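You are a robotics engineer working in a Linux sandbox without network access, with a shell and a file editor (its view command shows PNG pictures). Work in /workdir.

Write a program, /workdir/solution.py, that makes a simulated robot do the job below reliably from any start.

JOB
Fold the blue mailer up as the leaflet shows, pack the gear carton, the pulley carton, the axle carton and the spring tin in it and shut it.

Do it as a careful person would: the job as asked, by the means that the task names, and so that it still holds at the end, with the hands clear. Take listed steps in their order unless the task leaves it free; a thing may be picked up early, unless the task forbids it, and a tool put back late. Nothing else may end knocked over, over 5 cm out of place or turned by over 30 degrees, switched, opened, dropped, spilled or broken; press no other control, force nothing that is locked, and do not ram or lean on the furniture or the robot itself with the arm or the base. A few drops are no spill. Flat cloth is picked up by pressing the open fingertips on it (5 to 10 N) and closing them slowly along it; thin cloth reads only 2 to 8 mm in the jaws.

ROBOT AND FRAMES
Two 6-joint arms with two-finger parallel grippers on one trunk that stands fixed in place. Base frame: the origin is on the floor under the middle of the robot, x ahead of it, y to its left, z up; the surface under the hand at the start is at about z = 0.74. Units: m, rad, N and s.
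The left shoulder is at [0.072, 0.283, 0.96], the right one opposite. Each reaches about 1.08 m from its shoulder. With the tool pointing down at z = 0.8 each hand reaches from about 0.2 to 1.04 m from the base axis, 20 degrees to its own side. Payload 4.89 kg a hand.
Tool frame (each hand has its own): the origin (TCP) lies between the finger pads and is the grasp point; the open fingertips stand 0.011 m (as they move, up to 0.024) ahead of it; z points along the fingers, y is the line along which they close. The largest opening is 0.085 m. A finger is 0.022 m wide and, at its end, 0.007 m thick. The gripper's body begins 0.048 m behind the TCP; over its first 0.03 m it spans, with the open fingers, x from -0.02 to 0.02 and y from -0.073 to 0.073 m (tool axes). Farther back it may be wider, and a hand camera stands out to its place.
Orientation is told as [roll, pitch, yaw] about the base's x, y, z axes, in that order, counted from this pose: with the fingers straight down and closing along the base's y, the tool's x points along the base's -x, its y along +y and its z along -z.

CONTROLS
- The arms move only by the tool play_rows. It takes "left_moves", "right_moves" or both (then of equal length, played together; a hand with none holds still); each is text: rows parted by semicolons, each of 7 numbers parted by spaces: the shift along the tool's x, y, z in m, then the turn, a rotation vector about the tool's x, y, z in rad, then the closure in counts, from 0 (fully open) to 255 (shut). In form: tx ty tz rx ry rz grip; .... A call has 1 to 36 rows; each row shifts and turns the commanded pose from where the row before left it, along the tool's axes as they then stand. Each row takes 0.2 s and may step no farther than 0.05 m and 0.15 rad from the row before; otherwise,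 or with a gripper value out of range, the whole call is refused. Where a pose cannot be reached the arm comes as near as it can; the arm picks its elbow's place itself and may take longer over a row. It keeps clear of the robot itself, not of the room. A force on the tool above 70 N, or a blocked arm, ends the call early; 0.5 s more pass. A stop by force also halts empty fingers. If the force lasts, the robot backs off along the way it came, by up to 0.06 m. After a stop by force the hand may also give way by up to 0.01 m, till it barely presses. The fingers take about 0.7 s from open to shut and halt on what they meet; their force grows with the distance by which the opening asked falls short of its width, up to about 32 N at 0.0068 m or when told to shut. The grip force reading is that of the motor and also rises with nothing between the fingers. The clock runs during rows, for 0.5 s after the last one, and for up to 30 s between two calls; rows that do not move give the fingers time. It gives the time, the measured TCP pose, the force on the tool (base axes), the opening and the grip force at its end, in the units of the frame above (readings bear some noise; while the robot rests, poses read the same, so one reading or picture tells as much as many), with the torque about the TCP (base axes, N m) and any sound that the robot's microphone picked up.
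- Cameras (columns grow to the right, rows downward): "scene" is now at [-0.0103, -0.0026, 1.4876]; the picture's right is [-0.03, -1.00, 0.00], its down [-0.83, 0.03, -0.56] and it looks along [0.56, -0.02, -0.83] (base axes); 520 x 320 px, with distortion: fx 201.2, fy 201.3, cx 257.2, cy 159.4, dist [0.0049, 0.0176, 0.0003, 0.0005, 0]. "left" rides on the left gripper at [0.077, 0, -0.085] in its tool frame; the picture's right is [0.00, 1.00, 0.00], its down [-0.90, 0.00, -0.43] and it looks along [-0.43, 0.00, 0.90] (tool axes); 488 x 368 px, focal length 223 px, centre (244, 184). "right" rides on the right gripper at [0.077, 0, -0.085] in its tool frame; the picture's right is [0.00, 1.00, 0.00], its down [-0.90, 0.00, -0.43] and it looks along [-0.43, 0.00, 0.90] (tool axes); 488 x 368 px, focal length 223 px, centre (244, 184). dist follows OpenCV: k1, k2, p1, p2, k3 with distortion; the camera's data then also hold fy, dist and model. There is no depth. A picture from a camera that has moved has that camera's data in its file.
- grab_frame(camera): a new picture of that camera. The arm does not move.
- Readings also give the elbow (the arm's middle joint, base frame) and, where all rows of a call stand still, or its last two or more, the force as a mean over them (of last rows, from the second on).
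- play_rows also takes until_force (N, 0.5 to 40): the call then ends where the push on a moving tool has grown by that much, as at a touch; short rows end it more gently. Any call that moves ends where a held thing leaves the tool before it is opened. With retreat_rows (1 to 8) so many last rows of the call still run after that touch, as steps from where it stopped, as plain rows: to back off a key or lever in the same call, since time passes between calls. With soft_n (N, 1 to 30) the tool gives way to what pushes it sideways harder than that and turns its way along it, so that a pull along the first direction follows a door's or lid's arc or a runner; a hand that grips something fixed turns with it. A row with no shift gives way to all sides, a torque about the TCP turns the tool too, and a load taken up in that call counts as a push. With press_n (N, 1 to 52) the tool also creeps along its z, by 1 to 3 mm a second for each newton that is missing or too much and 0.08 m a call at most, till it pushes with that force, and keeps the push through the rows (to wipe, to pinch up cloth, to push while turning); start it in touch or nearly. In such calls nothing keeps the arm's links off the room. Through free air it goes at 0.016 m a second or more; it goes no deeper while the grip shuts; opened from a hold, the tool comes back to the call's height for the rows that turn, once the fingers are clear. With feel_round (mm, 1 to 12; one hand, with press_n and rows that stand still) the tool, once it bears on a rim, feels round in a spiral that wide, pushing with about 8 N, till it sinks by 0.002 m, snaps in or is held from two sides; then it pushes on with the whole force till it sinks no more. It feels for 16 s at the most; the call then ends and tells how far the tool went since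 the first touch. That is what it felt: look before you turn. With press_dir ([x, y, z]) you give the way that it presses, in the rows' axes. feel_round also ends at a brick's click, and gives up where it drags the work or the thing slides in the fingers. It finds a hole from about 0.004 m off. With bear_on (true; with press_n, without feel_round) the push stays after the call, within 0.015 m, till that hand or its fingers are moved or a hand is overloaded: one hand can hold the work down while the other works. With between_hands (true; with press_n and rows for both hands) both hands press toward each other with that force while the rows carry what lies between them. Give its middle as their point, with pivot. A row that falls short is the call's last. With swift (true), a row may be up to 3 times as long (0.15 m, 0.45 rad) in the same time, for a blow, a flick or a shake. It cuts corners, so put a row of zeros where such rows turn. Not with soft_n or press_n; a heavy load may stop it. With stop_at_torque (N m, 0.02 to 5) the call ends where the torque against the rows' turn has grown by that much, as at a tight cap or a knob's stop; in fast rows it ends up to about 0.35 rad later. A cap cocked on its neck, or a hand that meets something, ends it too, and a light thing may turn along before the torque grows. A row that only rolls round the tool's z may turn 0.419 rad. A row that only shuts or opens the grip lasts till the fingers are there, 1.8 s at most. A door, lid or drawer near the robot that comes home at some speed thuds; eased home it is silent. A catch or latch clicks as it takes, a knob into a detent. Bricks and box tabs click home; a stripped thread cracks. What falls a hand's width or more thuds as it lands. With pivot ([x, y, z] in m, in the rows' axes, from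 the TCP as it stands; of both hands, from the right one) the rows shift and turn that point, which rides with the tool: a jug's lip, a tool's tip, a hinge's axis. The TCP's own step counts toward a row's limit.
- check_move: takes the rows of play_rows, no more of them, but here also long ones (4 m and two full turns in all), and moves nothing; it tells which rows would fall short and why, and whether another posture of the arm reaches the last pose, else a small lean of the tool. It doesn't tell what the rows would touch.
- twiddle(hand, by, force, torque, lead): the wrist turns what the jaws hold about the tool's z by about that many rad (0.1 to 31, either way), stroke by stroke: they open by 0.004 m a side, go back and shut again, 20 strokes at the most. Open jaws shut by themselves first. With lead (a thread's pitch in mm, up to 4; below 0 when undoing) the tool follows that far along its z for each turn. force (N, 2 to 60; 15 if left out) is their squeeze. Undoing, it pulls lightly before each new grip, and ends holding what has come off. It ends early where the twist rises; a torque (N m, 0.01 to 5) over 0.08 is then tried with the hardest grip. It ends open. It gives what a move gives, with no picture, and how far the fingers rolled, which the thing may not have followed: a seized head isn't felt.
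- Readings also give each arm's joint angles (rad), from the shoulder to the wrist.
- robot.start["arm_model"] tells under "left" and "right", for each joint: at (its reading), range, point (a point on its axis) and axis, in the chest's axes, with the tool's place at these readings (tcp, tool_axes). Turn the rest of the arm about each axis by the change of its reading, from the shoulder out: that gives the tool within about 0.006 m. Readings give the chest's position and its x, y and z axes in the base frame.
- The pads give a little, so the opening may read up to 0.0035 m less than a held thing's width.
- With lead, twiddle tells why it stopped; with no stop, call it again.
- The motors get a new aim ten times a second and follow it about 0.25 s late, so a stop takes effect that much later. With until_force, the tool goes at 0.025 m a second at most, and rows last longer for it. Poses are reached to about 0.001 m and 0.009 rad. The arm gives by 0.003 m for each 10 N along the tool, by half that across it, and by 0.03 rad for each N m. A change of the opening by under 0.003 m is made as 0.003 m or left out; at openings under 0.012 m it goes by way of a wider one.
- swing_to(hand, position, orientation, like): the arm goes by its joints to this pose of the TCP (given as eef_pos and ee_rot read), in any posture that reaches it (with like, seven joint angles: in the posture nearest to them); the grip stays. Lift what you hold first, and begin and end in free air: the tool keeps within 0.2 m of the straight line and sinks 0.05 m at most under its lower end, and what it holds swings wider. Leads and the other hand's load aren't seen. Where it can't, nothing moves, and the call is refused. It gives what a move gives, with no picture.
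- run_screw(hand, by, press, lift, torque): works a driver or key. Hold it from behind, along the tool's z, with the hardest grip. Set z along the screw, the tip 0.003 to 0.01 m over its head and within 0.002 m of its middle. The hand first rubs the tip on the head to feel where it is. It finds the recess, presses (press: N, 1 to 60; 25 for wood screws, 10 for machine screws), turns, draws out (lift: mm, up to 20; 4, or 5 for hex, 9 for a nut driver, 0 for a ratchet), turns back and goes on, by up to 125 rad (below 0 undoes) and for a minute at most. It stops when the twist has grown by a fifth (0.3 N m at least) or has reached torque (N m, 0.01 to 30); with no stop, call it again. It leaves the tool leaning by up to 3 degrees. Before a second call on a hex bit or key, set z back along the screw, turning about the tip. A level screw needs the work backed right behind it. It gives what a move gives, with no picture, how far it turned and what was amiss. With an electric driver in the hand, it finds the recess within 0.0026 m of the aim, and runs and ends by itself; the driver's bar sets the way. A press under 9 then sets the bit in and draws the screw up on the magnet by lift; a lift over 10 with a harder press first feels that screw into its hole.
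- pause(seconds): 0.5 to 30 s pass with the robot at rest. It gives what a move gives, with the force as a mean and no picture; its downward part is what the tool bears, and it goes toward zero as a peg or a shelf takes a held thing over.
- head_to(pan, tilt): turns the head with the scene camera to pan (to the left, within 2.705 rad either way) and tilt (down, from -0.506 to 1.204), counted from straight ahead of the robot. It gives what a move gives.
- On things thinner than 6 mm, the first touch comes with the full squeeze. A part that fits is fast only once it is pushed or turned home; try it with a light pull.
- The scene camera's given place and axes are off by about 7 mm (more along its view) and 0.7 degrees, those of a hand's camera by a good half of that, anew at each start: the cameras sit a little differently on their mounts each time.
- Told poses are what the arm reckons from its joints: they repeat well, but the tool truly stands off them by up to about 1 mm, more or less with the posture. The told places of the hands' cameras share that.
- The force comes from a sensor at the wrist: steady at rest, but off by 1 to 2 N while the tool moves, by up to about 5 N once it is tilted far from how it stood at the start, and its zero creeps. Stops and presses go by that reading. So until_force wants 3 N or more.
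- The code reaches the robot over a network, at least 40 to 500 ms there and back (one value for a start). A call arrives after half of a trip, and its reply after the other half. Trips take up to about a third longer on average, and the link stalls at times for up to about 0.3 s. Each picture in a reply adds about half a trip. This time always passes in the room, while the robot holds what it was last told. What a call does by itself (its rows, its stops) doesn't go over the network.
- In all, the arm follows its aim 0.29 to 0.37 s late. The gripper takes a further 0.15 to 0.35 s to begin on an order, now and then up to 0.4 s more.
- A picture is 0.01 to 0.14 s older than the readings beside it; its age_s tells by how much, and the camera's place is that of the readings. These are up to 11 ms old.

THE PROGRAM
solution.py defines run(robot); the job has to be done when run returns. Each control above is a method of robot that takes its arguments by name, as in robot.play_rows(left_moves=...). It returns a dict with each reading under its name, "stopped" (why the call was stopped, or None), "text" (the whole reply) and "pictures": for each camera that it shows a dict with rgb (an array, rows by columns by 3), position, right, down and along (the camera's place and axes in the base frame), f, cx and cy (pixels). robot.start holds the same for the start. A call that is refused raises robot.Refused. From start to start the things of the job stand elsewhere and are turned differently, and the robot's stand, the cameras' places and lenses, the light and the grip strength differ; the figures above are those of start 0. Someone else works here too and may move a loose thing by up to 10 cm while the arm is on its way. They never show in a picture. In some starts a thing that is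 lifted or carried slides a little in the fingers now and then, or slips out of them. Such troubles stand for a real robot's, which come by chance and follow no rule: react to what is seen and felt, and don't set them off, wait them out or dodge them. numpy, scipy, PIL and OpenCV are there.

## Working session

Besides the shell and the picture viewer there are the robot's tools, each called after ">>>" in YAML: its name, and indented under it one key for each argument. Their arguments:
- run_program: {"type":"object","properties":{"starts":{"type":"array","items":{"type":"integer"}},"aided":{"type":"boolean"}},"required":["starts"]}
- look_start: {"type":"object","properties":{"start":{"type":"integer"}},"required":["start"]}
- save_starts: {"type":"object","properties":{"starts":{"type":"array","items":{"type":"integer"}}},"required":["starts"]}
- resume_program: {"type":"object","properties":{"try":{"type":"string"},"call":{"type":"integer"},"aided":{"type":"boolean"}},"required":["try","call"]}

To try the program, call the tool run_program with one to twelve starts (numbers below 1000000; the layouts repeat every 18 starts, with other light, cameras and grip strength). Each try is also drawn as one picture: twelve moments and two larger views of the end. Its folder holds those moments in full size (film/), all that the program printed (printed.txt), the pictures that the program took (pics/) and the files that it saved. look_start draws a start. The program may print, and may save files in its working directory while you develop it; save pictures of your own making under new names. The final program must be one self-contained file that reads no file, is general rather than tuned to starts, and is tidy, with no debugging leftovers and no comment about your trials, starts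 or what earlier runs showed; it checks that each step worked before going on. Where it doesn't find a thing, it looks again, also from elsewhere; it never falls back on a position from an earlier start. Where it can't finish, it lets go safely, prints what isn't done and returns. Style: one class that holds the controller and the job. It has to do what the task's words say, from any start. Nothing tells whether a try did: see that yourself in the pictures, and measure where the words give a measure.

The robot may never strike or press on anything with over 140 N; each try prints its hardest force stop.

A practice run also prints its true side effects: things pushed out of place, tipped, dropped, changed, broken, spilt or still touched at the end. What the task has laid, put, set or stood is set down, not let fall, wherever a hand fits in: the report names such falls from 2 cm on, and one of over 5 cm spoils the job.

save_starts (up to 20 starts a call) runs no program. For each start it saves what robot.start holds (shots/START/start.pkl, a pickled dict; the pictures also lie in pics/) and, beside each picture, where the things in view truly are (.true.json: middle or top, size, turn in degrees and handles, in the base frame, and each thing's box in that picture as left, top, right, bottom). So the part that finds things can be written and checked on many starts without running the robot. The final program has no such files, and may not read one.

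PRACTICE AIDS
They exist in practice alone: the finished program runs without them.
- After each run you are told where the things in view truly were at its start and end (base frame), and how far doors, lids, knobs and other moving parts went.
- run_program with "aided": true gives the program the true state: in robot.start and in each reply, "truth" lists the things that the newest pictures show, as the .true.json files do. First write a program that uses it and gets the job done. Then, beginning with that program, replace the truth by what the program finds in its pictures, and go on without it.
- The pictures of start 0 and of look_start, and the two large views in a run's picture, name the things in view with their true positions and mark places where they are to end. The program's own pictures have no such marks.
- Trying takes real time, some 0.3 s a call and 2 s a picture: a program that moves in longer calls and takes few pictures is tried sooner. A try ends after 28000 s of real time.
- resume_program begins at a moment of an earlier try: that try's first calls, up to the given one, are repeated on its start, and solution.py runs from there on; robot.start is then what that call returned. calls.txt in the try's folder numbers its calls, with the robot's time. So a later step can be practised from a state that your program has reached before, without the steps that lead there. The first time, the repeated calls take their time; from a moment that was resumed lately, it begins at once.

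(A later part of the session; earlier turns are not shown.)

>>> run_program:
  starts: [72,73,75,77,78,79,82,83,84,85,86,88]
  aided: true

```text
start 72: the program ran to its end; ended at 1156 s after 584 calls; force stops 0; side effects: none; picture: runs/046_start72/film.png
truly, at the start (base frame, m): blue mailer middle [0.59, -0.084, 0.741], turned -81.0 degrees; gear carton middle [0.363, 0.074, 0.749], turned 155.0 degrees; blue mailer inside top [0.594, -0.083, 0.743], turned -81.0 degrees; pulley carton middle [0.485, 0.201, 0.749], turned -52.0 degrees; axle carton middle [0.432, 0.139, 0.748], turned -80.0 degrees; spring tin middle [0.498, 0.297, 0.749], turned -98.0 degrees; blue mailer right back ear middle [0.702, -0.199, 0.741], turned to 0.0 degrees (shut 90.0, open 0.0); blue mailer left inner wall middle [0.556, 0.123, 0.741], turned to 0.0 degrees (shut 90.0, open 0.0); blue mailer right outer wall middle [0.613, -0.222, 0.741], turned to 0.0 degrees (shut 90.0, open 0.0); blue mailer back wall middle [0.682, -0.068, 0.741], turned to -0.0 degrees (shut 90.0, open 0.0); blue mailer right wall top middle [0.619, -0.256, 0.741], turned to 0.0 degrees (shut 90.0, open 0.0); blue mailer left wall top middle [0.562, 0.089, 0.741], turned to 0.0 degrees (shut 90.0, open 0.0); blue mailer right lid wing middle [0.793, -0.172, 0.741], turned to 0.0 degrees (shut 90.0, open 0.0); blue mailer right inner wall middle [0.625, -0.29, 0.741], turned to 0.0 degrees (shut 90.0, open 0.0); blue mailer lid middle [0.772, -0.053, 0.741], turned to -0.0 degrees (shut 90.0, open 0.0); blue mailer right front ear middle [0.521, -0.229, 0.741], turned to -0.0 degrees (shut 90.0, open 0.0)
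truly, at the end (base frame, m): blue mailer left wall top middle [0.527, -0.052, 0.804], turned to 92.3 degrees (shut 90.0, open 0.0); blue mailer right wall top middle [0.637, -0.232, 0.804], turned to 93.5 degrees (shut 90.0, open 0.0); blue mailer left lid wing middle [0.533, -0.059, 0.779], turned to 92.7 degrees (shut 90.0, open 0.0); blue mailer left outer wall middle [0.526, -0.049, 0.773], turned to 89.6 degrees (shut 90.0, open 0.0); blue mailer right lid wing middle [0.633, -0.224, 0.779], turned to 92.3 degrees (shut 90.0, open 0.0); blue mailer right outer wall middle [0.638, -0.235, 0.773], turned to 89.6 degrees (shut 90.0, open 0.0); blue mailer left inner wall middle [0.529, -0.055, 0.773], turned to 87.0 degrees (shut 90.0, open 0.0); blue mailer right inner wall middle [0.635, -0.228, 0.773], turned to 85.9 degrees (shut 90.0, open 0.0); blue mailer lid middle [0.583, -0.141, 0.802], turned to 91.5 degrees (shut 90.0, open 0.0); blue mailer front wall middle [0.529, -0.174, 0.773], turned to 89.4 degrees (shut 90.0, open 0.0); red magnet middle [0.784, -0.367, 0.759], turned -45.0 degrees; blue mailer back wall middle [0.634, -0.11, 0.773], turned to 90.7 degrees (shut 90.0, open 0.0); blue magnet middle [0.837, -0.42, 0.759], turned -45.0 degrees; steel yoke ring middle [0.866, -0.301, 0.756], turned 135.0 degrees; brown bearing bridge middle [0.979, -0.244, 0.744], turned -45.0 degrees; motor foot middle [0.983, -0.417, 0.786], turned -45.0 degrees
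truly, parts that move: blue mailer right back ear turns from 90 (shut) to 0 (open) degrees: 0 at the start, -13.8 to 150.3 on the way, 89.5 at the end; blue mailer left inner wall turns from 90 (shut) to 0 (open) degrees: 0 at the start, 0 to 110.3 on the way, 87 at the end; blue mailer right outer wall turns from 90 (shut) to 0 (open) degrees: 0 at the start, 0 to 90.4 on the way, 89.6 at the end; blue mailer back wall turns from 90 (shut) to 0 (open) degrees: -0 at the start, -1.6 to 149.1 on the way, 90.7 at the end; blue mailer right wall top turns from 90 (shut) to 0 (open) degrees: 0 at the start, -0.3 to 99.4 on the way, 93.5 at the end; blue mailer left wall top turns from 90 (shut) to 0 (open) degrees: 0 at the start, -1.6 to 99.1 on the way, 92.3 at the end; blue mailer right lid wing turns from 90 (shut) to 0 (open) degrees: 0 at the start, -0.5 to 154.9 on the way, 92.3 at the end; blue mailer right inner wall turns from 90 (shut) to 0 (open) degrees: 0 at the start, 0 to 110.6 on the way, 85.9 at the end

start 73: the program ran to its end; ended at 1574 s after 821 calls; force stops 0; side effects: none; picture: runs/046_start73/film.png
truly, at the start (base frame, m): blue mailer middle [0.38, -0.501, 0.741], turned -98.0 degrees; gear carton middle [0.277, -0.084, 0.749], turned 109.0 degrees; blue mailer inside top [0.384, -0.502, 0.743], turned -98.0 degrees; pulley carton middle [0.277, -0.207, 0.749], turned 121.0 degrees; axle carton middle [0.541, -0.156, 0.748], turned -71.0 degrees; spring tin middle [0.377, -0.227, 0.749], turned -103.0 degrees; blue mailer right outer wall middle [0.361, -0.64, 0.741], turned to 0.0 degrees (shut 90.0, open 0.0); blue mailer right back ear middle [0.453, -0.645, 0.741], turned to 0.0 degrees (shut 90.0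, open 0.0); blue mailer right wall top middle [0.357, -0.675, 0.741], turned to 0.0 degrees (shut 90.0, open 0.0); blue mailer right inner wall middle [0.352, -0.709, 0.741], turned to 0.0 degrees (shut 90.0, open 0.0); blue mailer back wall middle [0.472, -0.514, 0.741], turned to -0.0 degrees (shut 90.0, open 0.0); steel yoke ring middle [0.4, -0.775, 0.756], turned 90.0 degrees; blue mailer right front ear middle [0.272, -0.621, 0.741], turned to -0.0 degrees (shut 90.0, open 0.0); blue mailer right lid wing middle [0.548, -0.645, 0.741], turned to 0.0 degrees (shut 90.0, open 0.0); red magnet middle [0.295, -0.764, 0.759], turned -90.0 degrees; blue mailer front wall middle [0.288, -0.489, 0.741], turned to 0.0 degrees (shut 90.0, open 0.0)
truly, at the end (base frame, m): blue mailer middle [0.545, -0.187, 0.741], turned -71.0 degrees; gear carton middle [0.556, -0.123, 0.752], turned 106.0 degrees; blue mailer inside top [0.548, -0.186, 0.743], turned -71.0 degrees; pulley carton middle [0.507, -0.135, 0.752], turned 110.0 degrees; axle carton middle [0.625, -0.097, 0.748], turned -70.0 degrees; spring tin middle [0.38, -0.086, 0.749], turned -103.0 degrees; blue mailer right wall top middle [0.579, -0.286, 0.804], turned to 93.2 degrees (shut 90.0, open 0.0); blue mailer right lid wing middle [0.643, -0.255, 0.869], turned to 92.0 degrees (shut 90.0, open 0.0); blue mailer right outer wall middle [0.58, -0.29, 0.773], turned to 89.6 degrees (shut 90.0, open 0.0); blue mailer right inner wall middle [0.577, -0.283, 0.773], turned to 86.1 degrees (shut 90.0, open 0.0); blue mailer left lid wing middle [0.581, -0.073, 0.869], turned to 92.3 degrees (shut 90.0, open 0.0); brown bearing bridge middle [0.52, -0.815, 0.744], turned -90.0 degrees; blue mailer front wall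 middle [0.486, -0.207, 0.773], turned to 89.9 degrees (shut 90.0, open 0.0)
truly, parts that move: blue mailer right outer wall turns from 90 (shut) to 0 (open) degrees: 0 at the start, 0 to 90.4 on the way, 89.6 at the end; blue mailer right back ear turns from 90 (shut) to 0 (open) degrees: 0 at the start, -18.7 to 150.9 on the way, 89.6 at the end; blue mailer right wall top turns from 90 (shut) to 0 (open) degrees: 0 at the start, -0.2 to 99.4 on the way, 93.2 at the end; blue mailer right inner wall turns from 90 (shut) to 0 (open) degrees: 0 at the start, 0 to 108.4 on the way, 86.1 at the end; blue mailer back wall turns from 90 (shut) to 0 (open) degrees: -0 at the start, -1.5 to 151.9 on the way, 90.9 at the end; blue mailer right front ear turns from 90 (shut) to 0 (open) degrees: -0 at the start, -45.4 to 150.8 on the way, 89.5 at the end; blue mailer right lid wing turns from 90 (shut) to 0 (open) degrees: 0 at the start, -0.7 to 154.9 on the way, 92 at the end; blue mailer front wall turns from 90 (shut) to 0 (open) degrees: 0 at the start, 0 to 152.8 on the way, 89.9 at the end

start 75: the program ran to its end; ended at 2122 s after 991 calls; force stops 2, the hardest at 78 N; side effects: none; picture: runs/046_start75/film.png
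truly, at the start (base frame, m): blue mailer middle [0.668, -0.099, 0.741], turned 22.0 degrees; gear carton middle [0.365, -0.037, 0.749], turned -176.0 degrees; blue mailer inside top [0.666, -0.096, 0.743], turned 22.0 degrees; pulley carton middle [0.336, 0.098, 0.749], turned 85.0 degrees; axle carton middle [0.393, 0.141, 0.748], turned -47.0 degrees; spring tin middle [0.476, 0.205, 0.749], turned -178.0 degrees; blue mailer left outer wall middle [0.538, -0.152, 0.741], turned to 0.0 degrees (shut 90.0, open 0.0); blue mailer left front ear middle [0.58, -0.234, 0.741], turned to -0.0 degrees (shut 90.0, open 0.0); blue mailer left wall top middle [0.506, -0.165, 0.741], turned to 0.0 degrees (shut 90.0, open 0.0); blue mailer left inner wall middle [0.474, -0.178, 0.741], turned to 0.0 degrees (shut 90.0, open 0.0); blue mailer front wall middle [0.703, -0.185, 0.741], turned to 0.0 degrees (shut 90.0, open 0.0); blue mailer left back ear middle [0.51, -0.065, 0.741], turned to 0.0 degrees (shut 90.0, open 0.0); blue mailer back wall middle [0.632, -0.013, 0.741], turned to -0.0 degrees (shut 90.0, open 0.0); blue mailer tuck flap middle [0.564, 0.153, 0.741], turned to -0.0 degrees (shut 90.0, open 0.0); door lever middle [0.573, 0.66, 1.021], turned to -0.0 degrees (shut 0.0, open 40.0); blue mailer left lid wing middle [0.486, 0.027, 0.741], turned to 0.0 degrees (shut 90.0, open 0.0)
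truly, at the end (base frame, m): blue mailer middle [0.598, -0.027, 0.741], turned -92.0 degrees; gear carton middle [0.626, 0.027, 0.752], turned -91.0 degrees; blue mailer inside top [0.602, -0.027, 0.743], turned -92.0 degrees; pulley carton middle [0.573, 0.032, 0.752], turned 91.0 degrees; axle carton middle [0.633, -0.068, 0.751], turned -91.0 degrees; door lever middle [0.573, 0.66, 1.021], turned to -0.0 degrees (shut 0.0, open 40.0); door middle [0.369, 0.864, 0.999], turned to 0.0 degrees (shut 0.0, open 100.0)
truly, parts that move: blue mailer left outer wall turns from 90 (shut) to 0 (open) degrees: 0 at the start, -3.3 to 90.4 on the way, 89.6 at the end; blue mailer left front ear turns from 90 (shut) to 0 (open) degrees: -0 at the start, -48.5 to 152.4 on the way, 89.5 at the end; blue mailer left wall top turns from 90 (shut) to 0 (open) degrees: 0 at the start, -1.8 to 98.5 on the way, 92.4 at the end; blue mailer left inner wall turns from 90 (shut) to 0 (open) degrees: 0 at the start, 0 to 106.5 on the way, 87 at the end; blue mailer front wall turns from 90 (shut) to 0 (open) degrees: 0 at the start, 0 to 153.6 on the way, 90.1 at the end; blue mailer left back ear turns from 90 (shut) to 0 (open) degrees: 0 at the start, -42.5 to 150.3 on the way, 89.5 at the end; blue mailer back wall turns from 90 (shut) to 0 (open) degrees: -0 at the start, -1.7 to 151.8 on the way, 89.1 at the end; blue mailer tuck flap turns from 90 (shut) to 0 (open) degrees: -0 at the start, -1.1 to 87.9 on the way, 44.4 at the end

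start 77: the program ran to its end; ended at 1403 s after 824 calls; force stops 0; side effects: none; picture: runs/046_start77/film.png
truly, at the start (base frame, m): blue mailer middle [0.713, -0.103, 0.741], turned -53.0 degrees; gear carton middle [0.57, 0.165, 0.749], turned 113.0 degrees; blue mailer inside top [0.716, -0.1, 0.743], turned -53.0 degrees; pulley carton middle [0.464, 0.001, 0.749], turned 100.0 degrees; axle carton middle [0.633, 0.22, 0.748], turned 148.0 degrees; spring tin middle [0.525, 0.096, 0.749], turned -137.0 degrees; blue mailer right front ear middle [0.719, -0.263, 0.741], turned to -0.0 degrees (shut 90.0, open 0.0); blue mailer front wall middle [0.639, -0.158, 0.741], turned to 0.0 degrees (shut 90.0, open 0.0); blue mailer right outer wall middle [0.797, -0.214, 0.741], turned to 0.0 degrees (shut 90.0, open 0.0); blue mailer right wall top middle [0.818, -0.242, 0.741], turned to 0.0 degrees (shut 90.0, open 0.0); blue mailer right inner wall middle [0.839, -0.269, 0.741], turned to 0.0 degrees (shut 90.0, open 0.0); blue mailer right back ear middle [0.866, -0.153, 0.741], turned to 0.0 degrees (shut 90.0, open 0.0); blue mailer left inner wall middle [0.587, 0.064, 0.741], turned to 0.0 degrees (shut 90.0, open 0.0); blue mailer left front ear middle [0.56, -0.052, 0.741], turned to -0.0 degrees (shut 90.0, open 0.0); blue mailer back wall middle [0.787, -0.046, 0.741], turned to -0.0 degrees (shut 90.0, open 0.0); blue mailer left wall top middle [0.607, 0.037, 0.741], turned to 0.0 degrees (shut 90.0, open 0.0)
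truly, at the end (base frame, m): blue mailer middle [0.571, 0.056, 0.802], turned -112.0 degrees; gear carton middle [0.739, 0.175, 0.749], turned 114.0 degrees; blue mailer inside top [0.573, 0.056, 0.799], turned -112.0 degrees; pulley carton middle [0.379, 0.034, 0.749], turned 100.0 degrees; axle carton middle [0.853, 0.071, 0.748], turned 148.0 degrees; spring tin middle [0.677, 0.294, 0.749], turned -137.0 degrees; door lever middle [0.715, 0.66, 1.021], turned to -0.0 degrees (shut 0.0, open 40.0); door middle [0.511, 0.864, 0.999], turned to 0.0 degrees (shut 0.0, open 100.0); blue mailer right outer wall middle [0.56, -0.056, 0.806], turned to 89.6 degrees (shut 90.0, open 0.0)
truly, parts that move: blue mailer right front ear turns from 90 (shut) to 0 (open) degrees: -0 at the start, -50.6 to 151.5 on the way, 89.5 at the end; blue mailer front wall turns from 90 (shut) to 0 (open) degrees: 0 at the start, 0 to 154.2 on the way, 90.4 at the end; blue mailer right outer wall turns from 90 (shut) to 0 (open) degrees: 0 at the start, 0 to 90.4 on the way, 89.6 at the end; blue mailer right wall top turns from 90 (shut) to 0 (open) degrees: 0 at the start, -0.2 to 99.1 on the way, 93.1 at the end; blue mailer right inner wall turns from 90 (shut) to 0 (open) degrees: 0 at the start, 0 to 109.3 on the way, 86.3 at the end; blue mailer right back ear turns from 90 (shut) to 0 (open) degrees: 0 at the start, -36.8 to 150.7 on the way, 89.5 at the end; blue mailer left inner wall turns from 90 (shut) to 0 (open) degrees: 0 at the start, 0 to 109.5 on the way, 85.9 at the end; blue mailer left front ear turns from 90 (shut) to 0 (open) degrees: -0 at the start, -50.6 to 151 on the way, 89.5 at the end

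start 78: the program ran to its end; ended at 1138 s after 612 calls; force stops 0; side effects: none; picture: runs/046_start78/film.png
truly, at the start (base frame, m): blue mailer middle [0.597, -0.092, 0.741], turned -38.0 degrees; gear carton middle [0.358, 0.093, 0.749], turned -126.0 degrees; blue mailer inside top [0.6, -0.089, 0.743], turned -38.0 degrees; pulley carton middle [0.321, 0.189, 0.749], turned 115.0 degrees; axle carton middle [0.438, 0.172, 0.748], turned -32.0 degrees; spring tin middle [0.53, 0.19, 0.749], turned 15.0 degrees; blue mailer front wall middle [0.541, -0.165, 0.741], turned to 0.0 degrees (shut 90.0, open 0.0); blue mailer left front ear middle [0.437, -0.084, 0.741], turned to -0.0 degrees (shut 90.0, open 0.0); blue mailer left outer wall middle [0.486, -0.007, 0.741], turned to 0.0 degrees (shut 90.0, open 0.0); blue mailer back wall middle [0.654, -0.018, 0.741], turned to -0.0 degrees (shut 90.0, open 0.0); blue mailer left wall top middle [0.459, 0.015, 0.741], turned to 0.0 degrees (shut 90.0, open 0.0); blue mailer right front ear middle [0.646, -0.245, 0.741], turned to -0.0 degrees (shut 90.0, open 0.0); blue mailer left back ear middle [0.548, 0.061, 0.741], turned to 0.0 degrees (shut 90.0, open 0.0); blue mailer right outer wall middle [0.708, -0.177, 0.741], turned to 0.0 degrees (shut 90.0, open 0.0); blue mailer left inner wall middle [0.432, 0.036, 0.741], turned to 0.0 degrees (shut 90.0, open 0.0); blue mailer right wall top middle [0.736, -0.199, 0.741], turned to 0.0 degrees (shut 90.0, open 0.0)
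truly, at the end (base frame, m): blue mailer right wall top middle [0.617, -0.219, 0.804], turned to 93.4 degrees (shut 90.0, open 0.0); blue mailer left wall top middle [0.505, -0.041, 0.804], turned to 92.8 degrees (shut 90.0, open 0.0); blue mailer right lid wing middle [0.613, -0.211, 0.779], turned to 91.8 degrees (shut 90.0, open 0.0); blue mailer right outer wall middle [0.619, -0.221, 0.773], turned to 89.6 degrees (shut 90.0, open 0.0); blue mailer left lid wing middle [0.511, -0.048, 0.779], turned to 92.0 degrees (shut 90.0, open 0.0); blue mailer left outer wall middle [0.504, -0.038, 0.773], turned to 89.6 degrees (shut 90.0, open 0.0); blue mailer right inner wall middle [0.615, -0.215, 0.773], turned to 86.0 degrees (shut 90.0, open 0.0); blue mailer left inner wall middle [0.507, -0.044, 0.773], turned to 86.5 degrees (shut 90.0, open 0.0); blue mailer lid middle [0.562, -0.129, 0.802], turned to 91.5 degrees (shut 90.0, open 0.0); blue mailer front wall middle [0.509, -0.162, 0.773], turned to 89.5 degrees (shut 90.0, open 0.0); red magnet middle [0.784, -0.367, 0.759], turned -45.0 degrees; blue mailer back wall middle [0.613, -0.097, 0.773], turned to 90.7 degrees (shut 90.0, open 0.0); blue magnet middle [0.837, -0.42, 0.759], turned -45.0 degrees; steel yoke ring middle [0.866, -0.301, 0.756], turned 135.0 degrees; brown bearing bridge middle [0.979, -0.244, 0.744], turned -45.0 degrees
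truly, parts that move: blue mailer front wall turns from 90 (shut) to 0 (open) degrees: 0 at the start, 0 to 154.2 on the way, 89.5 at the end; blue mailer left front ear turns from 90 (shut) to 0 (open) degrees: -0 at the start, -50.2 to 150.8 on the way, 89.5 at the end; blue mailer left outer wall turns from 90 (shut) to 0 (open) degrees: 0 at the start, -2.9 to 90.3 on the way, 89.6 at the end; blue mailer back wall turns from 90 (shut) to 0 (open) degrees: -0 at the start, -1.6 to 150.4 on the way, 90.7 at the end; blue mailer left wall top turns from 90 (shut) to 0 (open) degrees: 0 at the start, -1.5 to 99.1 on the way, 92.8 at the end; blue mailer right front ear turns from 90 (shut) to 0 (open) degrees: -0 at the start, -50.2 to 151 on the way, 89.5 at the end; blue mailer left back ear turns from 90 (shut) to 0 (open) degrees: 0 at the start, -37.1 to 148.4 on the way, 89.6 at the end; blue mailer right outer wall turns from 90 (shut) to 0 (open) degrees: 0 at the start, 0 to 90.4 on the way, 89.6 at the end

start 79: the program ran to its end; ended at 986 s after 579 calls; force stops 0; side effects: none; picture: runs/046_start79/film.png
truly, at the start (base frame, m): blue mailer middle [0.441, -0.196, 0.741], turned -86.0 degrees; gear carton middle [0.318, 0.055, 0.749], turned -71.0 degrees; blue mailer inside top [0.444, -0.196, 0.743], turned -86.0 degrees; pulley carton middle [0.58, 0.05, 0.749], turned -77.0 degrees; axle carton middle [0.583, 0.147, 0.748], turned 13.0 degrees; spring tin middle [0.661, 0.052, 0.749], turned -34.0 degrees; blue mailer right lid wing middle [0.634, -0.303, 0.741], turned to 0.0 degrees (shut 90.0, open 0.0); blue mailer right back ear middle [0.541, -0.322, 0.741], turned to 0.0 degrees (shut 90.0, open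 0.0); blue mailer right inner wall middle [0.455, -0.405, 0.741], turned to 0.0 degrees (shut 90.0, open 0.0); blue mailer right wall top middle [0.453, -0.371, 0.741], turned to 0.0 degrees (shut 90.0, open 0.0); leaflet middle [0.849, -0.205, 0.873], turned -90.0 degrees; blue mailer right outer wall middle [0.45, -0.336, 0.741], turned to 0.0 degrees (shut 90.0, open 0.0); blue mailer left inner wall middle [0.426, 0.012, 0.741], turned to 0.0 degrees (shut 90.0, open 0.0); blue mailer lid middle [0.625, -0.183, 0.741], turned to -0.0 degrees (shut 90.0, open 0.0); brown bearing bridge middle [0.57, -0.615, 0.744], turned -90.0 degrees; blue mailer back wall middle [0.533, -0.19, 0.741], turned to -0.0 degrees (shut 90.0, open 0.0)
truly, at the end (base frame, m): blue mailer left wall top middle [0.444, -0.052, 0.804], turned to 92.2 degrees (shut 90.0, open 0.0); blue mailer right wall top middle [0.463, -0.261, 0.804], turned to 93.5 degrees (shut 90.0, open 0.0); blue mailer left lid wing middle [0.446, -0.06, 0.779], turned to 91.6 degrees (shut 90.0, open 0.0); blue mailer left outer wall middle [0.444, -0.048, 0.773], turned to 89.6 degrees (shut 90.0, open 0.0); blue mailer right lid wing middle [0.463, -0.252, 0.779], turned to 92.4 degrees (shut 90.0, open 0.0); blue mailer right outer wall middle [0.463, -0.265, 0.773], turned to 89.6 degrees (shut 90.0, open 0.0); blue mailer left inner wall middle [0.445, -0.055, 0.773], turned to 87.1 degrees (shut 90.0, open 0.0); blue mailer right inner wall middle [0.462, -0.257, 0.773], turned to 85.8 degrees (shut 90.0, open 0.0); blue mailer lid middle [0.454, -0.156, 0.802], turned to 91.5 degrees (shut 90.0, open 0.0); blue mailer front wall middle [0.392, -0.162, 0.773], turned to 89.3 degrees (shut 90.0, open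 0.0); blue mailer back wall middle [0.514, -0.151, 0.773], turned to 90.7 degrees (shut 90.0, open 0.0); red magnet middle [0.345, -0.564, 0.759], turned -90.0 degrees; steel yoke ring middle [0.45, -0.575, 0.756], turned 90.0 degrees; blue magnet middle [0.345, -0.639, 0.759], turned -90.0 degrees; brown bearing bridge middle [0.57, -0.615, 0.744], turned -90.0 degrees
truly, parts that move: blue mailer right lid wing turns from 90 (shut) to 0 (open) degrees: 0 at the start, -0.5 to 155.3 on the way, 92.4 at the end; blue mailer right back ear turns from 90 (shut) to 0 (open) degrees: 0 at the start, -17.6 to 151 on the way, 89.5 at the end; blue mailer right inner wall turns from 90 (shut) to 0 (open) degrees: 0 at the start, 0 to 109 on the way, 85.8 at the end; blue mailer right wall top turns from 90 (shut) to 0 (open) degrees: 0 at the start, 0 to 99.6 on the way, 93.5 at the end; blue mailer right outer wall turns from 90 (shut) to 0 (open) degrees: 0 at the start, 0 to 90.4 on the way, 89.6 at the end; blue mailer left inner wall turns from 90 (shut) to 0 (open) degrees: 0 at the start, 0 to 109.8 on the way, 87.1 at the end; blue mailer lid turns from 90 (shut) to 0 (open) degrees: -0 at the start, -55.3 to 91.5 on the way, 91.5 at the end; blue mailer back wall turns from 90 (shut) to 0 (open) degrees: -0 at the start, -0.5 to 151.5 on the way, 90.7 at the end

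start 82: the program ran to its end; ended at 979 s after 552 calls; force stops 0; side effects: none; picture: runs/046_start82/film.png
truly, at the start (base frame, m): blue mailer middle [0.585, -0.127, 0.741], turned -53.0 degrees; gear carton middle [0.314, -0.01, 0.749], turned 73.0 degrees; blue mailer inside top [0.589, -0.124, 0.743], turned -53.0 degrees; pulley carton middle [0.357, 0.105, 0.749], turned -82.0 degrees; axle carton middle [0.559, 0.129, 0.748], turned -146.0 degrees; spring tin middle [0.44, 0.225, 0.749], turned -146.0 degrees; blue mailer right wall top middle [0.692, -0.266, 0.741], turned to 0.0 degrees (shut 90.0, open 0.0); blue mailer right outer wall middle [0.671, -0.238, 0.741], turned to 0.0 degrees (shut 90.0, open 0.0); blue mailer right inner wall middle [0.713, -0.293, 0.741], turned to 0.0 degrees (shut 90.0, open 0.0); blue mailer right front ear middle [0.593, -0.288, 0.741], turned to -0.0 degrees (shut 90.0, open 0.0); blue mailer right back ear middle [0.739, -0.176, 0.741], turned to 0.0 degrees (shut 90.0, open 0.0); leaflet middle [0.887, 0.172, 0.873], turned -45.0 degrees; blue mailer left lid wing middle [0.66, 0.081, 0.741], turned to 0.0 degrees (shut 90.0, open 0.0); red magnet middle [0.784, -0.438, 0.759], turned -45.0 degrees; blue mailer front wall middle [0.512, -0.183, 0.741], turned to 0.0 degrees (shut 90.0, open 0.0); blue mailer back wall middle [0.659, -0.07, 0.741], turned to -0.0 degrees (shut 90.0, open 0.0)
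truly, at the end (base frame, m): blue mailer right wall top middle [0.624, -0.225, 0.804], turned to 92.6 degrees (shut 90.0, open 0.0); blue mailer left wall top middle [0.512, -0.047, 0.804], turned to 92.4 degrees (shut 90.0, open 0.0); blue mailer right lid wing middle [0.62, -0.217, 0.779], turned to 92.0 degrees (shut 90.0, open 0.0); blue mailer right outer wall middle [0.626, -0.228, 0.773], turned to 89.6 degrees (shut 90.0, open 0.0); blue mailer left lid wing middle [0.518, -0.054, 0.779], turned to 92.0 degrees (shut 90.0, open 0.0); blue mailer left outer wall middle [0.51, -0.044, 0.773], turned to 89.6 degrees (shut 90.0, open 0.0); blue mailer right inner wall middle [0.622, -0.222, 0.773], turned to 86.8 degrees (shut 90.0, open 0.0); blue mailer left inner wall middle [0.514, -0.05, 0.773], turned to 86.9 degrees (shut 90.0, open 0.0); blue mailer lid middle [0.569, -0.135, 0.802], turned to 91.5 degrees (shut 90.0, open 0.0); blue mailer front wall middle [0.516, -0.169, 0.773], turned to 89.6 degrees (shut 90.0, open 0.0); blue mailer back wall middle [0.62, -0.103, 0.773], turned to 90.7 degrees (shut 90.0, open 0.0); steel yoke ring middle [0.866, -0.371, 0.756], turned 135.0 degrees; brown bearing bridge middle [0.979, -0.315, 0.744], turned -45.0 degrees
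truly, parts that move: blue mailer right wall top turns from 90 (shut) to 0 (open) degrees: 0 at the start, 0 to 99.3 on the way, 92.6 at the end; blue mailer right outer wall turns from 90 (shut) to 0 (open) degrees: 0 at the start, 0 to 90.4 on the way, 89.6 at the end; blue mailer right inner wall turns from 90 (shut) to 0 (open) degrees: 0 at the start, 0 to 110.3 on the way, 86.8 at the end; blue mailer right front ear turns from 90 (shut) to 0 (open) degrees: -0 at the start, -52.8 to 150.7 on the way, 89.5 at the end; blue mailer right back ear turns from 90 (shut) to 0 (open) degrees: 0 at the start, -16.2 to 150.7 on the way, 89.5 at the end; blue mailer left lid wing turns from 90 (shut) to 0 (open) degrees: 0 at the start, -0.7 to 154.4 on the way, 92 at the end; blue mailer front wall turns from 90 (shut) to 0 (open) degrees: 0 at the start, 0 to 154.9 on the way, 89.6 at the end; blue mailer back wall turns from 90 (shut) to 0 (open) degrees: -0 at the start, -1.6 to 150.3 on the way, 90.7 at the end

start 83: the program ran to its end; ended at 1099 s after 625 calls; force stops 0; side effects: none; picture: runs/046_start83/film.png
truly, at the start (base frame, m): blue mailer middle [0.632, -0.073, 0.741], turned -40.0 degrees; gear carton middle [0.374, 0.087, 0.749], turned -47.0 degrees; blue mailer inside top [0.634, -0.07, 0.743], turned -40.0 degrees; pulley carton middle [0.473, 0.188, 0.749], turned 21.0 degrees; axle carton middle [0.578, 0.215, 0.748], turned 90.0 degrees; spring tin middle [0.63, 0.304, 0.749], turned -99.0 degrees; blue mailer front wall middle [0.572, -0.145, 0.741], turned to 0.0 degrees (shut 90.0, open 0.0); blue mailer right outer wall middle [0.739, -0.163, 0.741], turned to 0.0 degrees (shut 90.0, open 0.0); blue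 mailer right front ear middle [0.674, -0.229, 0.741], turned to -0.0 degrees (shut 90.0, open 0.0); blue mailer back wall middle [0.691, -0.002, 0.741], turned to -0.0 degrees (shut 90.0, open 0.0); blue mailer right wall top middle [0.766, -0.185, 0.741], turned to 0.0 degrees (shut 90.0, open 0.0); blue mailer right back ear middle [0.792, -0.088, 0.741], turned to 0.0 degrees (shut 90.0, open 0.0); blue mailer left outer wall middle [0.524, 0.016, 0.741], turned to 0.0 degrees (shut 90.0, open 0.0); blue mailer left front ear middle [0.471, -0.059, 0.741], turned to -0.0 degrees (shut 90.0, open 0.0); blue mailer right inner wall middle [0.792, -0.207, 0.741], turned to 0.0 degrees (shut 90.0, open 0.0); blue mailer left back ear middle [0.589, 0.082, 0.741], turned to 0.0 degrees (shut 90.0, open 0.0)
truly, at the end (base frame, m): blue mailer left wall top middle [0.565, 0.134, 0.804], turned to 93.2 degrees (shut 90.0, open 0.0); blue mailer right wall top middle [0.597, -0.075, 0.804], turned to 93.2 degrees (shut 90.0, open 0.0); blue mailer left lid wing middle [0.568, 0.124, 0.779], turned to 93.4 degrees (shut 90.0, open 0.0); blue mailer left outer wall middle [0.565, 0.137, 0.773], turned to 89.6 degrees (shut 90.0, open 0.0); blue mailer right lid wing middle [0.597, -0.066, 0.779], turned to 89.6 degrees (shut 90.0, open 0.0); blue mailer left inner wall middle [0.566, 0.13, 0.773], turned to 86.1 degrees (shut 90.0, open 0.0); blue mailer right outer wall middle [0.598, -0.078, 0.773], turned to 89.6 degrees (shut 90.0, open 0.0); blue mailer right inner wall middle [0.597, -0.071, 0.773], turned to 86.1 degrees (shut 90.0, open 0.0); blue mailer lid middle [0.582, 0.03, 0.802], turned to 91.5 degrees (shut 90.0, open 0.0); blue mailer front wall middle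 [0.52, 0.02, 0.773], turned to 89.3 degrees (shut 90.0, open 0.0); blue mailer back wall middle [0.642, 0.039, 0.773], turned to 90.7 degrees (shut 90.0, open 0.0); red magnet middle [0.82, -0.332, 0.759], turned -45.0 degrees; steel yoke ring middle [0.902, -0.265, 0.756], turned 135.0 degrees
truly, parts that move: blue mailer front wall turns from 90 (shut) to 0 (open) degrees: 0 at the start, 0 to 152.7 on the way, 89.3 at the end; blue mailer right outer wall turns from 90 (shut) to 0 (open) degrees: 0 at the start, 0 to 90.4 on the way, 89.6 at the end; blue mailer right front ear turns from 90 (shut) to 0 (open) degrees: -0 at the start, -44.8 to 149.6 on the way, 89.5 at the end; blue mailer back wall turns from 90 (shut) to 0 (open) degrees: -0 at the start, -1.7 to 150.4 on the way, 90.7 at the end; blue mailer right wall top turns from 90 (shut) to 0 (open) degrees: 0 at the start, 0 to 99.4 on the way, 93.2 at the end; blue mailer right back ear turns from 90 (shut) to 0 (open) degrees: 0 at the start, -16.3 to 149.4 on the way, 89.5 at the end; blue mailer left outer wall turns from 90 (shut) to 0 (open) degrees: 0 at the start, -3.3 to 90.4 on the way, 89.6 at the end; blue mailer left front ear turns from 90 (shut) to 0 (open) degrees: -0 at the start, -44.8 to 150.8 on the way, 89.5 at the end

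start 84: the program ran to its end; ended at 1304 s after 614 calls; force stops 0; side effects: none; picture: runs/046_start84/film.png
truly, at the start (base frame, m): blue mailer middle [0.594, -0.22, 0.741], turned -50.0 degrees; gear carton middle [0.317, -0.022, 0.749], turned 157.0 degrees; blue mailer inside top [0.597, -0.217, 0.743], turned -50.0 degrees; pulley carton middle [0.395, 0.058, 0.749], turned 95.0 degrees; axle carton middle [0.591, 0.035, 0.748], turned 36.0 degrees; spring tin middle [0.627, 0.149, 0.749], turned 159.0 degrees; blue mailer right front ear middle [0.608, -0.38, 0.741], turned to -0.0 degrees (shut 90.0, open 0.0); blue mailer left lid wing middle [0.659, -0.008, 0.741], turned to 0.0 degrees (shut 90.0, open 0.0); blue mailer right outer wall middle [0.683, -0.327, 0.741], turned to 0.0 degrees (shut 90.0, open 0.0); blue mailer right wall top middle [0.705, -0.354, 0.741], turned to 0.0 degrees (shut 90.0, open 0.0); blue mailer front wall middle [0.522, -0.279, 0.741], turned to 0.0 degrees (shut 90.0, open 0.0); blue mailer right inner wall middle [0.727, -0.381, 0.741], turned to 0.0 degrees (shut 90.0, open 0.0); blue mailer left back ear middle [0.58, -0.059, 0.741], turned to 0.0 degrees (shut 90.0, open 0.0); leaflet middle [0.916, 0.135, 0.873], turned -45.0 degrees; blue mailer left inner wall middle [0.46, -0.059, 0.741], turned to 0.0 degrees (shut 90.0, open 0.0); blue mailer right back ear middle [0.749, -0.263, 0.741], turned to 0.0 degrees (shut 90.0, open 0.0)
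truly, at the end (base frame, m): blue mailer left wall top middle [0.527, -0.064, 0.804], turned to 92.4 degrees (shut 90.0, open 0.0); blue mailer right wall top middle [0.637, -0.244, 0.804], turned to 92.2 degrees (shut 90.0, open 0.0); blue mailer left lid wing middle [0.533, -0.072, 0.779], turned to 92.6 degrees (shut 90.0, open 0.0); blue mailer left outer wall middle [0.525, -0.061, 0.773], turned to 89.6 degrees (shut 90.0, open 0.0); blue mailer right lid wing middle [0.632, -0.236, 0.779], turned to 92.3 degrees (shut 90.0, open 0.0); blue mailer right outer wall middle [0.638, -0.247, 0.773], turned to 89.6 degrees (shut 90.0, open 0.0); blue mailer left inner wall middle [0.529, -0.068, 0.773], turned to 86.9 degrees (shut 90.0, open 0.0); blue mailer right inner wall middle [0.635, -0.241, 0.773], turned to 87.1 degrees (shut 90.0, open 0.0); blue mailer lid middle [0.583, -0.154, 0.802], turned to 91.5 degrees (shut 90.0, open 0.0); blue mailer front wall middle [0.529, -0.186, 0.773], turned to 89.5 degrees (shut 90.0, open 0.0); blue mailer back wall middle [0.634, -0.122, 0.773], turned to 90.7 degrees (shut 90.0, open 0.0); red magnet middle [0.82, -0.473, 0.759], turned -45.0 degrees; steel yoke ring middle [0.902, -0.407, 0.756], turned 135.0 degrees
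truly, parts that move: blue mailer right front ear turns from 90 (shut) to 0 (open) degrees: -0 at the start, -53 to 151.5 on the way, 89.5 at the end; blue mailer left lid wing turns from 90 (shut) to 0 (open) degrees: 0 at the start, -0.7 to 155.3 on the way, 92.6 at the end; blue mailer right outer wall turns from 90 (shut) to 0 (open) degrees: 0 at the start, 0 to 90.2 on the way, 89.6 at the end; blue mailer right wall top turns from 90 (shut) to 0 (open) degrees: 0 at the start, -0.2 to 99 on the way, 92.2 at the end; blue mailer front wall turns from 90 (shut) to 0 (open) degrees: 0 at the start, 0 to 155 on the way, 89.5 at the end; blue mailer right inner wall turns from 90 (shut) to 0 (open) degrees: 0 at the start, 0 to 108.6 on the way, 87.1 at the end; blue mailer left back ear turns from 90 (shut) to 0 (open) degrees: 0 at the start, -37.5 to 149.2 on the way, 89.6 at the end; blue mailer left inner wall turns from 90 (shut) to 0 (open) degrees: 0 at the start, 0 to 109.6 on the way, 86.9 at the end

start 85: the program ran to its end; ended at 1200 s after 632 calls; force stops 0; side effects: none; picture: runs/046_start85/film.png
truly, at the start (base frame, m): blue mailer middle [0.518, -0.184, 0.741], turned 56.0 degrees; gear carton middle [0.389, 0.186, 0.749], turned -100.0 degrees; blue mailer inside top [0.514, -0.182, 0.743], turned 56.0 degrees; pulley carton middle [0.469, 0.108, 0.749], turned 94.0 degrees; axle carton middle [0.716, 0.067, 0.748], turned -11.0 degrees; spring tin middle [0.579, 0.166, 0.749], turned 99.0 degrees; blue mailer front wall middle [0.595, -0.236, 0.741], turned to 0.0 degrees (shut 90.0, open 0.0); blue mailer right front ear middle [0.668, -0.126, 0.741], turned to -0.0 degrees (shut 90.0, open 0.0);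 leaflet middle [0.885, -0.163, 0.873], turned -93.0 degrees; blue mailer left front ear middle [0.52, -0.345, 0.741], turned to -0.0 degrees (shut 90.0, open 0.0); blue mailer right outer wall middle [0.596, -0.068, 0.741], turned to 0.0 degrees (shut 90.0, open 0.0); blue mailer right wall top middle [0.615, -0.039, 0.741], turned to 0.0 degrees (shut 90.0, open 0.0); blue mailer right inner wall middle [0.634, -0.011, 0.741], turned to 0.0 degrees (shut 90.0, open 0.0); blue mailer left outer wall middle [0.439, -0.3, 0.741], turned to 0.0 degrees (shut 90.0, open 0.0); blue mailer back wall middle [0.44, -0.132, 0.741], turned to -0.0 degrees (shut 90.0, open 0.0); blue mailer right lid wing middle [0.431, 0.019, 0.741], turned to 0.0 degrees (shut 90.0, open 0.0)
truly, at the end (base frame, m): blue mailer left wall top middle [0.456, -0.089, 0.804], turned to 92.5 degrees (shut 90.0, open 0.0); blue mailer right wall top middle [0.6, -0.242, 0.804], turned to 93.5 degrees (shut 90.0, open 0.0); blue mailer left lid wing middle [0.463, -0.095, 0.779], turned to 92.3 degrees (shut 90.0, open 0.0); blue mailer right lid wing middle [0.594, -0.235, 0.779], turned to 91.6 degrees (shut 90.0, open 0.0); blue mailer left outer wall middle [0.453, -0.087, 0.773], turned to 89.6 degrees (shut 90.0, open 0.0); blue mailer right outer wall middle [0.602, -0.245, 0.773], turned to 89.6 degrees (shut 90.0, open 0.0); blue mailer left inner wall middle [0.458, -0.092, 0.773], turned to 86.9 degrees (shut 90.0, open 0.0); blue mailer right inner wall middle [0.597, -0.24, 0.773], turned to 85.8 degrees (shut 90.0, open 0.0); blue mailer lid middle [0.528, -0.165, 0.802], turned to 91.5 degrees (shut 90.0, open 0.0); blue mailer front wall middle [0.483, -0.208, 0.773], turned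 to 89.6 degrees (shut 90.0, open 0.0); blue mailer back wall middle [0.572, -0.124, 0.773], turned to 90.7 degrees (shut 90.0, open 0.0); steel yoke ring middle [0.5, -0.525, 0.756], turned 90.0 degrees; brown bearing bridge middle [0.62, -0.565, 0.744], turned -90.0 degrees; red magnet middle [0.395, -0.514, 0.759], turned -90.0 degrees; leaflet middle [0.885, -0.163, 0.873], turned -93.0 degrees; motor foot middle [0.5, -0.69, 0.786], turned -90.0 degrees
truly, parts that move: blue mailer front wall turns from 90 (shut) to 0 (open) degrees: 0 at the start, 0 to 155.8 on the way, 89.6 at the end; blue mailer right front ear turns from 90 (shut) to 0 (open) degrees: -0 at the start, -56 to 151.2 on the way, 89.5 at the end; blue mailer left front ear turns from 90 (shut) to 0 (open) degrees: -0 at the start, -56 to 151.5 on the way, 89.5 at the end; blue mailer right outer wall turns from 90 (shut) to 0 (open) degrees: 0 at the start, 0 to 90.4 on the way, 89.6 at the end; blue mailer right wall top turns from 90 (shut) to 0 (open) degrees: 0 at the start, 0 to 99.3 on the way, 93.5 at the end; blue mailer right inner wall turns from 90 (shut) to 0 (open) degrees: 0 at the start, 0 to 107.2 on the way, 85.8 at the end; blue mailer left outer wall turns from 90 (shut) to 0 (open) degrees: 0 at the start, -3.6 to 90.4 on the way, 89.6 at the end; blue mailer back wall turns from 90 (shut) to 0 (open) degrees: -0 at the start, -1.6 to 151.9 on the way, 90.7 at the end

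start 86: the program ran to its end; ended at 942 s after 563 calls; force stops 0; side effects: none; picture: runs/046_start86/film.png
truly, at the start (base frame, m): blue mailer middle [0.349, -0.142, 0.741], turned -81.0 degrees; gear carton middle [0.299, 0.157, 0.749], turned 118.0 degrees; blue mailer inside top [0.353, -0.141, 0.743], turned -81.0 degrees; pulley carton middle [0.57, 0.079, 0.749], turned -95.0 degrees; axle carton middle [0.424, 0.188, 0.748], turned -32.0 degrees; spring tin middle [0.443, 0.083, 0.749], turned 1.0 degrees; leaflet middle [0.774, -0.093, 0.873], turned -87.0 degrees; blue mailer left lid wing middle [0.514, 0.005, 0.741], turned to 0.0 degrees (shut 90.0, open 0.0); blue mailer right lid wing middle [0.551, -0.233, 0.741], turned to 0.0 degrees (shut 90.0, open 0.0); blue mailer lid middle [0.532, -0.114, 0.741], turned to -0.0 degrees (shut 90.0, open 0.0); blue mailer tuck flap middle [0.618, -0.101, 0.741], turned to -0.0 degrees (shut 90.0, open 0.0); blue mailer left back ear middle [0.42, 0.003, 0.741], turned to 0.0 degrees (shut 90.0, open 0.0); blue mailer back wall middle [0.441, -0.128, 0.741], turned to -0.0 degrees (shut 90.0, open 0.0); blue mailer right back ear middle [0.46, -0.259, 0.741], turned to 0.0 degrees (shut 90.0, open 0.0); blue mailer left inner wall middle [0.318, 0.065, 0.741], turned to 0.0 degrees (shut 90.0, open 0.0); blue mailer left wall top middle [0.323, 0.031, 0.741], turned to 0.0 degrees (shut 90.0, open 0.0)
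truly, at the end (base frame, m): blue mailer left wall top middle [0.418, -0.04, 0.804], turned to 92.2 degrees (shut 90.0, open 0.0); blue mailer right wall top middle [0.455, -0.248, 0.804], turned to 93.6 degrees (shut 90.0, open 0.0); blue mailer left lid wing middle [0.421, -0.049, 0.779], turned to 90.8 degrees (shut 90.0, open 0.0); blue mailer right lid wing middle [0.454, -0.239, 0.779], turned to 90.9 degrees (shut 90.0, open 0.0); blue mailer left outer wall middle [0.418, -0.037, 0.773], turned to 89.6 degrees (shut 90.0, open 0.0); blue mailer right outer wall middle [0.456, -0.251, 0.773], turned to 89.6 degrees (shut 90.0, open 0.0); blue mailer left inner wall middle [0.419, -0.044, 0.773], turned to 87.2 degrees (shut 90.0, open 0.0); blue mailer right inner wall middle [0.454, -0.244, 0.773], turned to 85.7 degrees (shut 90.0, open 0.0); blue mailer lid middle [0.438, -0.144, 0.802], turned to 91.5 degrees (shut 90.0, open 0.0); blue mailer front wall middle [0.376, -0.155, 0.773], turned to 89.4 degrees (shut 90.0, open 0.0); steel yoke ring middle [0.4, -0.525, 0.756], turned 90.0 degrees; red magnet middle [0.295, -0.514, 0.759], turned -90.0 degrees; brown bearing bridge middle [0.52, -0.565, 0.744], turned -90.0 degrees; blue magnet middle [0.295, -0.589, 0.759], turned -90.0 degrees; motor foot middle [0.4, -0.69, 0.786], turned -90.0 degrees
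truly, parts that move: blue mailer left lid wing turns from 90 (shut) to 0 (open) degrees: 0 at the start, -0.6 to 155.3 on the way, 90.8 at the end; blue mailer right lid wing turns from 90 (shut) to 0 (open) degrees: 0 at the start, -0.7 to 155.2 on the way, 90.9 at the end; blue mailer lid turns from 90 (shut) to 0 (open) degrees: -0 at the start, -56.4 to 91.5 on the way, 91.5 at the end; blue mailer tuck flap turns from 90 (shut) to 0 (open) degrees: -0 at the start, -0 to 99.2 on the way, 88.1 at the end; blue mailer left back ear turns from 90 (shut) to 0 (open) degrees: 0 at the start, -43.9 to 150.1 on the way, 89.6 at the end; blue mailer back wall turns from 90 (shut) to 0 (open) degrees: -0 at the start, -1.5 to 152.2 on the way, 90.7 at the end; blue mailer right back ear turns from 90 (shut) to 0 (open) degrees: 0 at the start, -18.8 to 150.3 on the way, 89.5 at the end; blue mailer left inner wall turns from 90 (shut) to 0 (open) degrees: 0 at the start, 0 to 109.5 on the way, 87.2 at the end

start 88: the program ran to its end; ended at 995 s after 592 calls; force stops 0; side effects: none; picture: runs/046_start88/film.png
truly, at the start (base frame, m): blue mailer middle [0.605, -0.155, 0.741], turned -49.0 degrees; gear carton middle [0.35, -0.013, 0.749], turned -25.0 degrees; blue mailer inside top [0.608, -0.152, 0.743], turned -49.0 degrees; pulley carton middle [0.559, 0.129, 0.749], turned 110.0 degrees; axle carton middle [0.434, 0.101, 0.748], turned -19.0 degrees; spring tin middle [0.587, 0.222, 0.749], turned -103.0 degrees; blue mailer front wall middle [0.536, -0.216, 0.741], turned to 0.0 degrees (shut 90.0, open 0.0); blue mailer right front ear middle [0.624, -0.315, 0.741], turned to -0.0 degrees (shut 90.0, open 0.0); blue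 mailer right outer wall middle [0.698, -0.26, 0.741], turned to 0.0 degrees (shut 90.0, open 0.0); blue mailer left front ear middle [0.449, -0.116, 0.741], turned to -0.0 degrees (shut 90.0, open 0.0); blue mailer right wall top middle [0.721, -0.286, 0.741], turned to 0.0 degrees (shut 90.0, open 0.0); blue mailer back wall middle [0.675, -0.094, 0.741], turned to -0.0 degrees (shut 90.0, open 0.0); blue mailer right inner wall middle [0.743, -0.312, 0.741], turned to 0.0 degrees (shut 90.0, open 0.0); blue mailer left outer wall middle [0.513, -0.05, 0.741], turned to 0.0 degrees (shut 90.0, open 0.0); blue mailer right back ear middle [0.762, -0.194, 0.741], turned to 0.0 degrees (shut 90.0, open 0.0); blue mailer left wall top middle [0.49, -0.023, 0.741], turned to 0.0 degrees (shut 90.0, open 0.0)
truly, at the end (base frame, m): blue mailer right wall top middle [0.634, -0.252, 0.804], turned to 93.4 degrees (shut 90.0, open 0.0); blue mailer left wall top middle [0.524, -0.072, 0.804], turned to 92.8 degrees (shut 90.0, open 0.0); blue mailer right lid wing middle [0.629, -0.244, 0.779], turned to 92.6 degrees (shut 90.0, open 0.0); blue mailer right outer wall middle [0.635, -0.255, 0.773], turned to 89.6 degrees (shut 90.0, open 0.0); blue mailer left lid wing middle [0.529, -0.079, 0.779], turned to 91.2 degrees (shut 90.0, open 0.0); blue mailer left outer wall middle [0.522, -0.07, 0.773], turned to 89.6 degrees (shut 90.0, open 0.0); blue mailer right inner wall middle [0.632, -0.249, 0.773], turned to 85.9 degrees (shut 90.0, open 0.0); blue mailer left inner wall middle [0.526, -0.076, 0.773], turned to 86.6 degrees (shut 90.0, open 0.0); blue mailer lid middle [0.579, -0.162, 0.802], turned to 91.5 degrees (shut 90.0, open 0.0); blue mailer front wall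 middle [0.526, -0.194, 0.773], turned to 89.6 degrees (shut 90.0, open 0.0); blue mailer back wall middle [0.631, -0.13, 0.773], turned to 90.6 degrees (shut 90.0, open 0.0); red magnet middle [0.82, -0.473, 0.759], turned -45.0 degrees; steel yoke ring middle [0.902, -0.407, 0.756], turned 135.0 degrees
truly, parts that move: blue mailer front wall turns from 90 (shut) to 0 (open) degrees: 0 at the start, 0 to 154.7 on the way, 89.6 at the end; blue mailer right front ear turns from 90 (shut) to 0 (open) degrees: -0 at the start, -52.1 to 150.6 on the way, 89.5 at the end; blue mailer right outer wall turns from 90 (shut) to 0 (open) degrees: 0 at the start, 0 to 90.4 on the way, 89.6 at the end; blue mailer left front ear turns from 90 (shut) to 0 (open) degrees: -0 at the start, -52.1 to 151.3 on the way, 89.5 at the end; blue mailer right wall top turns from 90 (shut) to 0 (open) degrees: 0 at the start, 0 to 99.4 on the way, 93.4 at the end; blue mailer back wall turns from 90 (shut) to 0 (open) degrees: -0 at the start, -1.7 to 150.2 on the way, 90.6 at the end; blue mailer right inner wall turns from 90 (shut) to 0 (open) degrees: 0 at the start, 0 to 109.5 on the way, 85.9 at the end; blue mailer left outer wall turns from 90 (shut) to 0 (open) degrees: 0 at the start, -3.4 to 90.4 on the way, 89.6 at the end
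```

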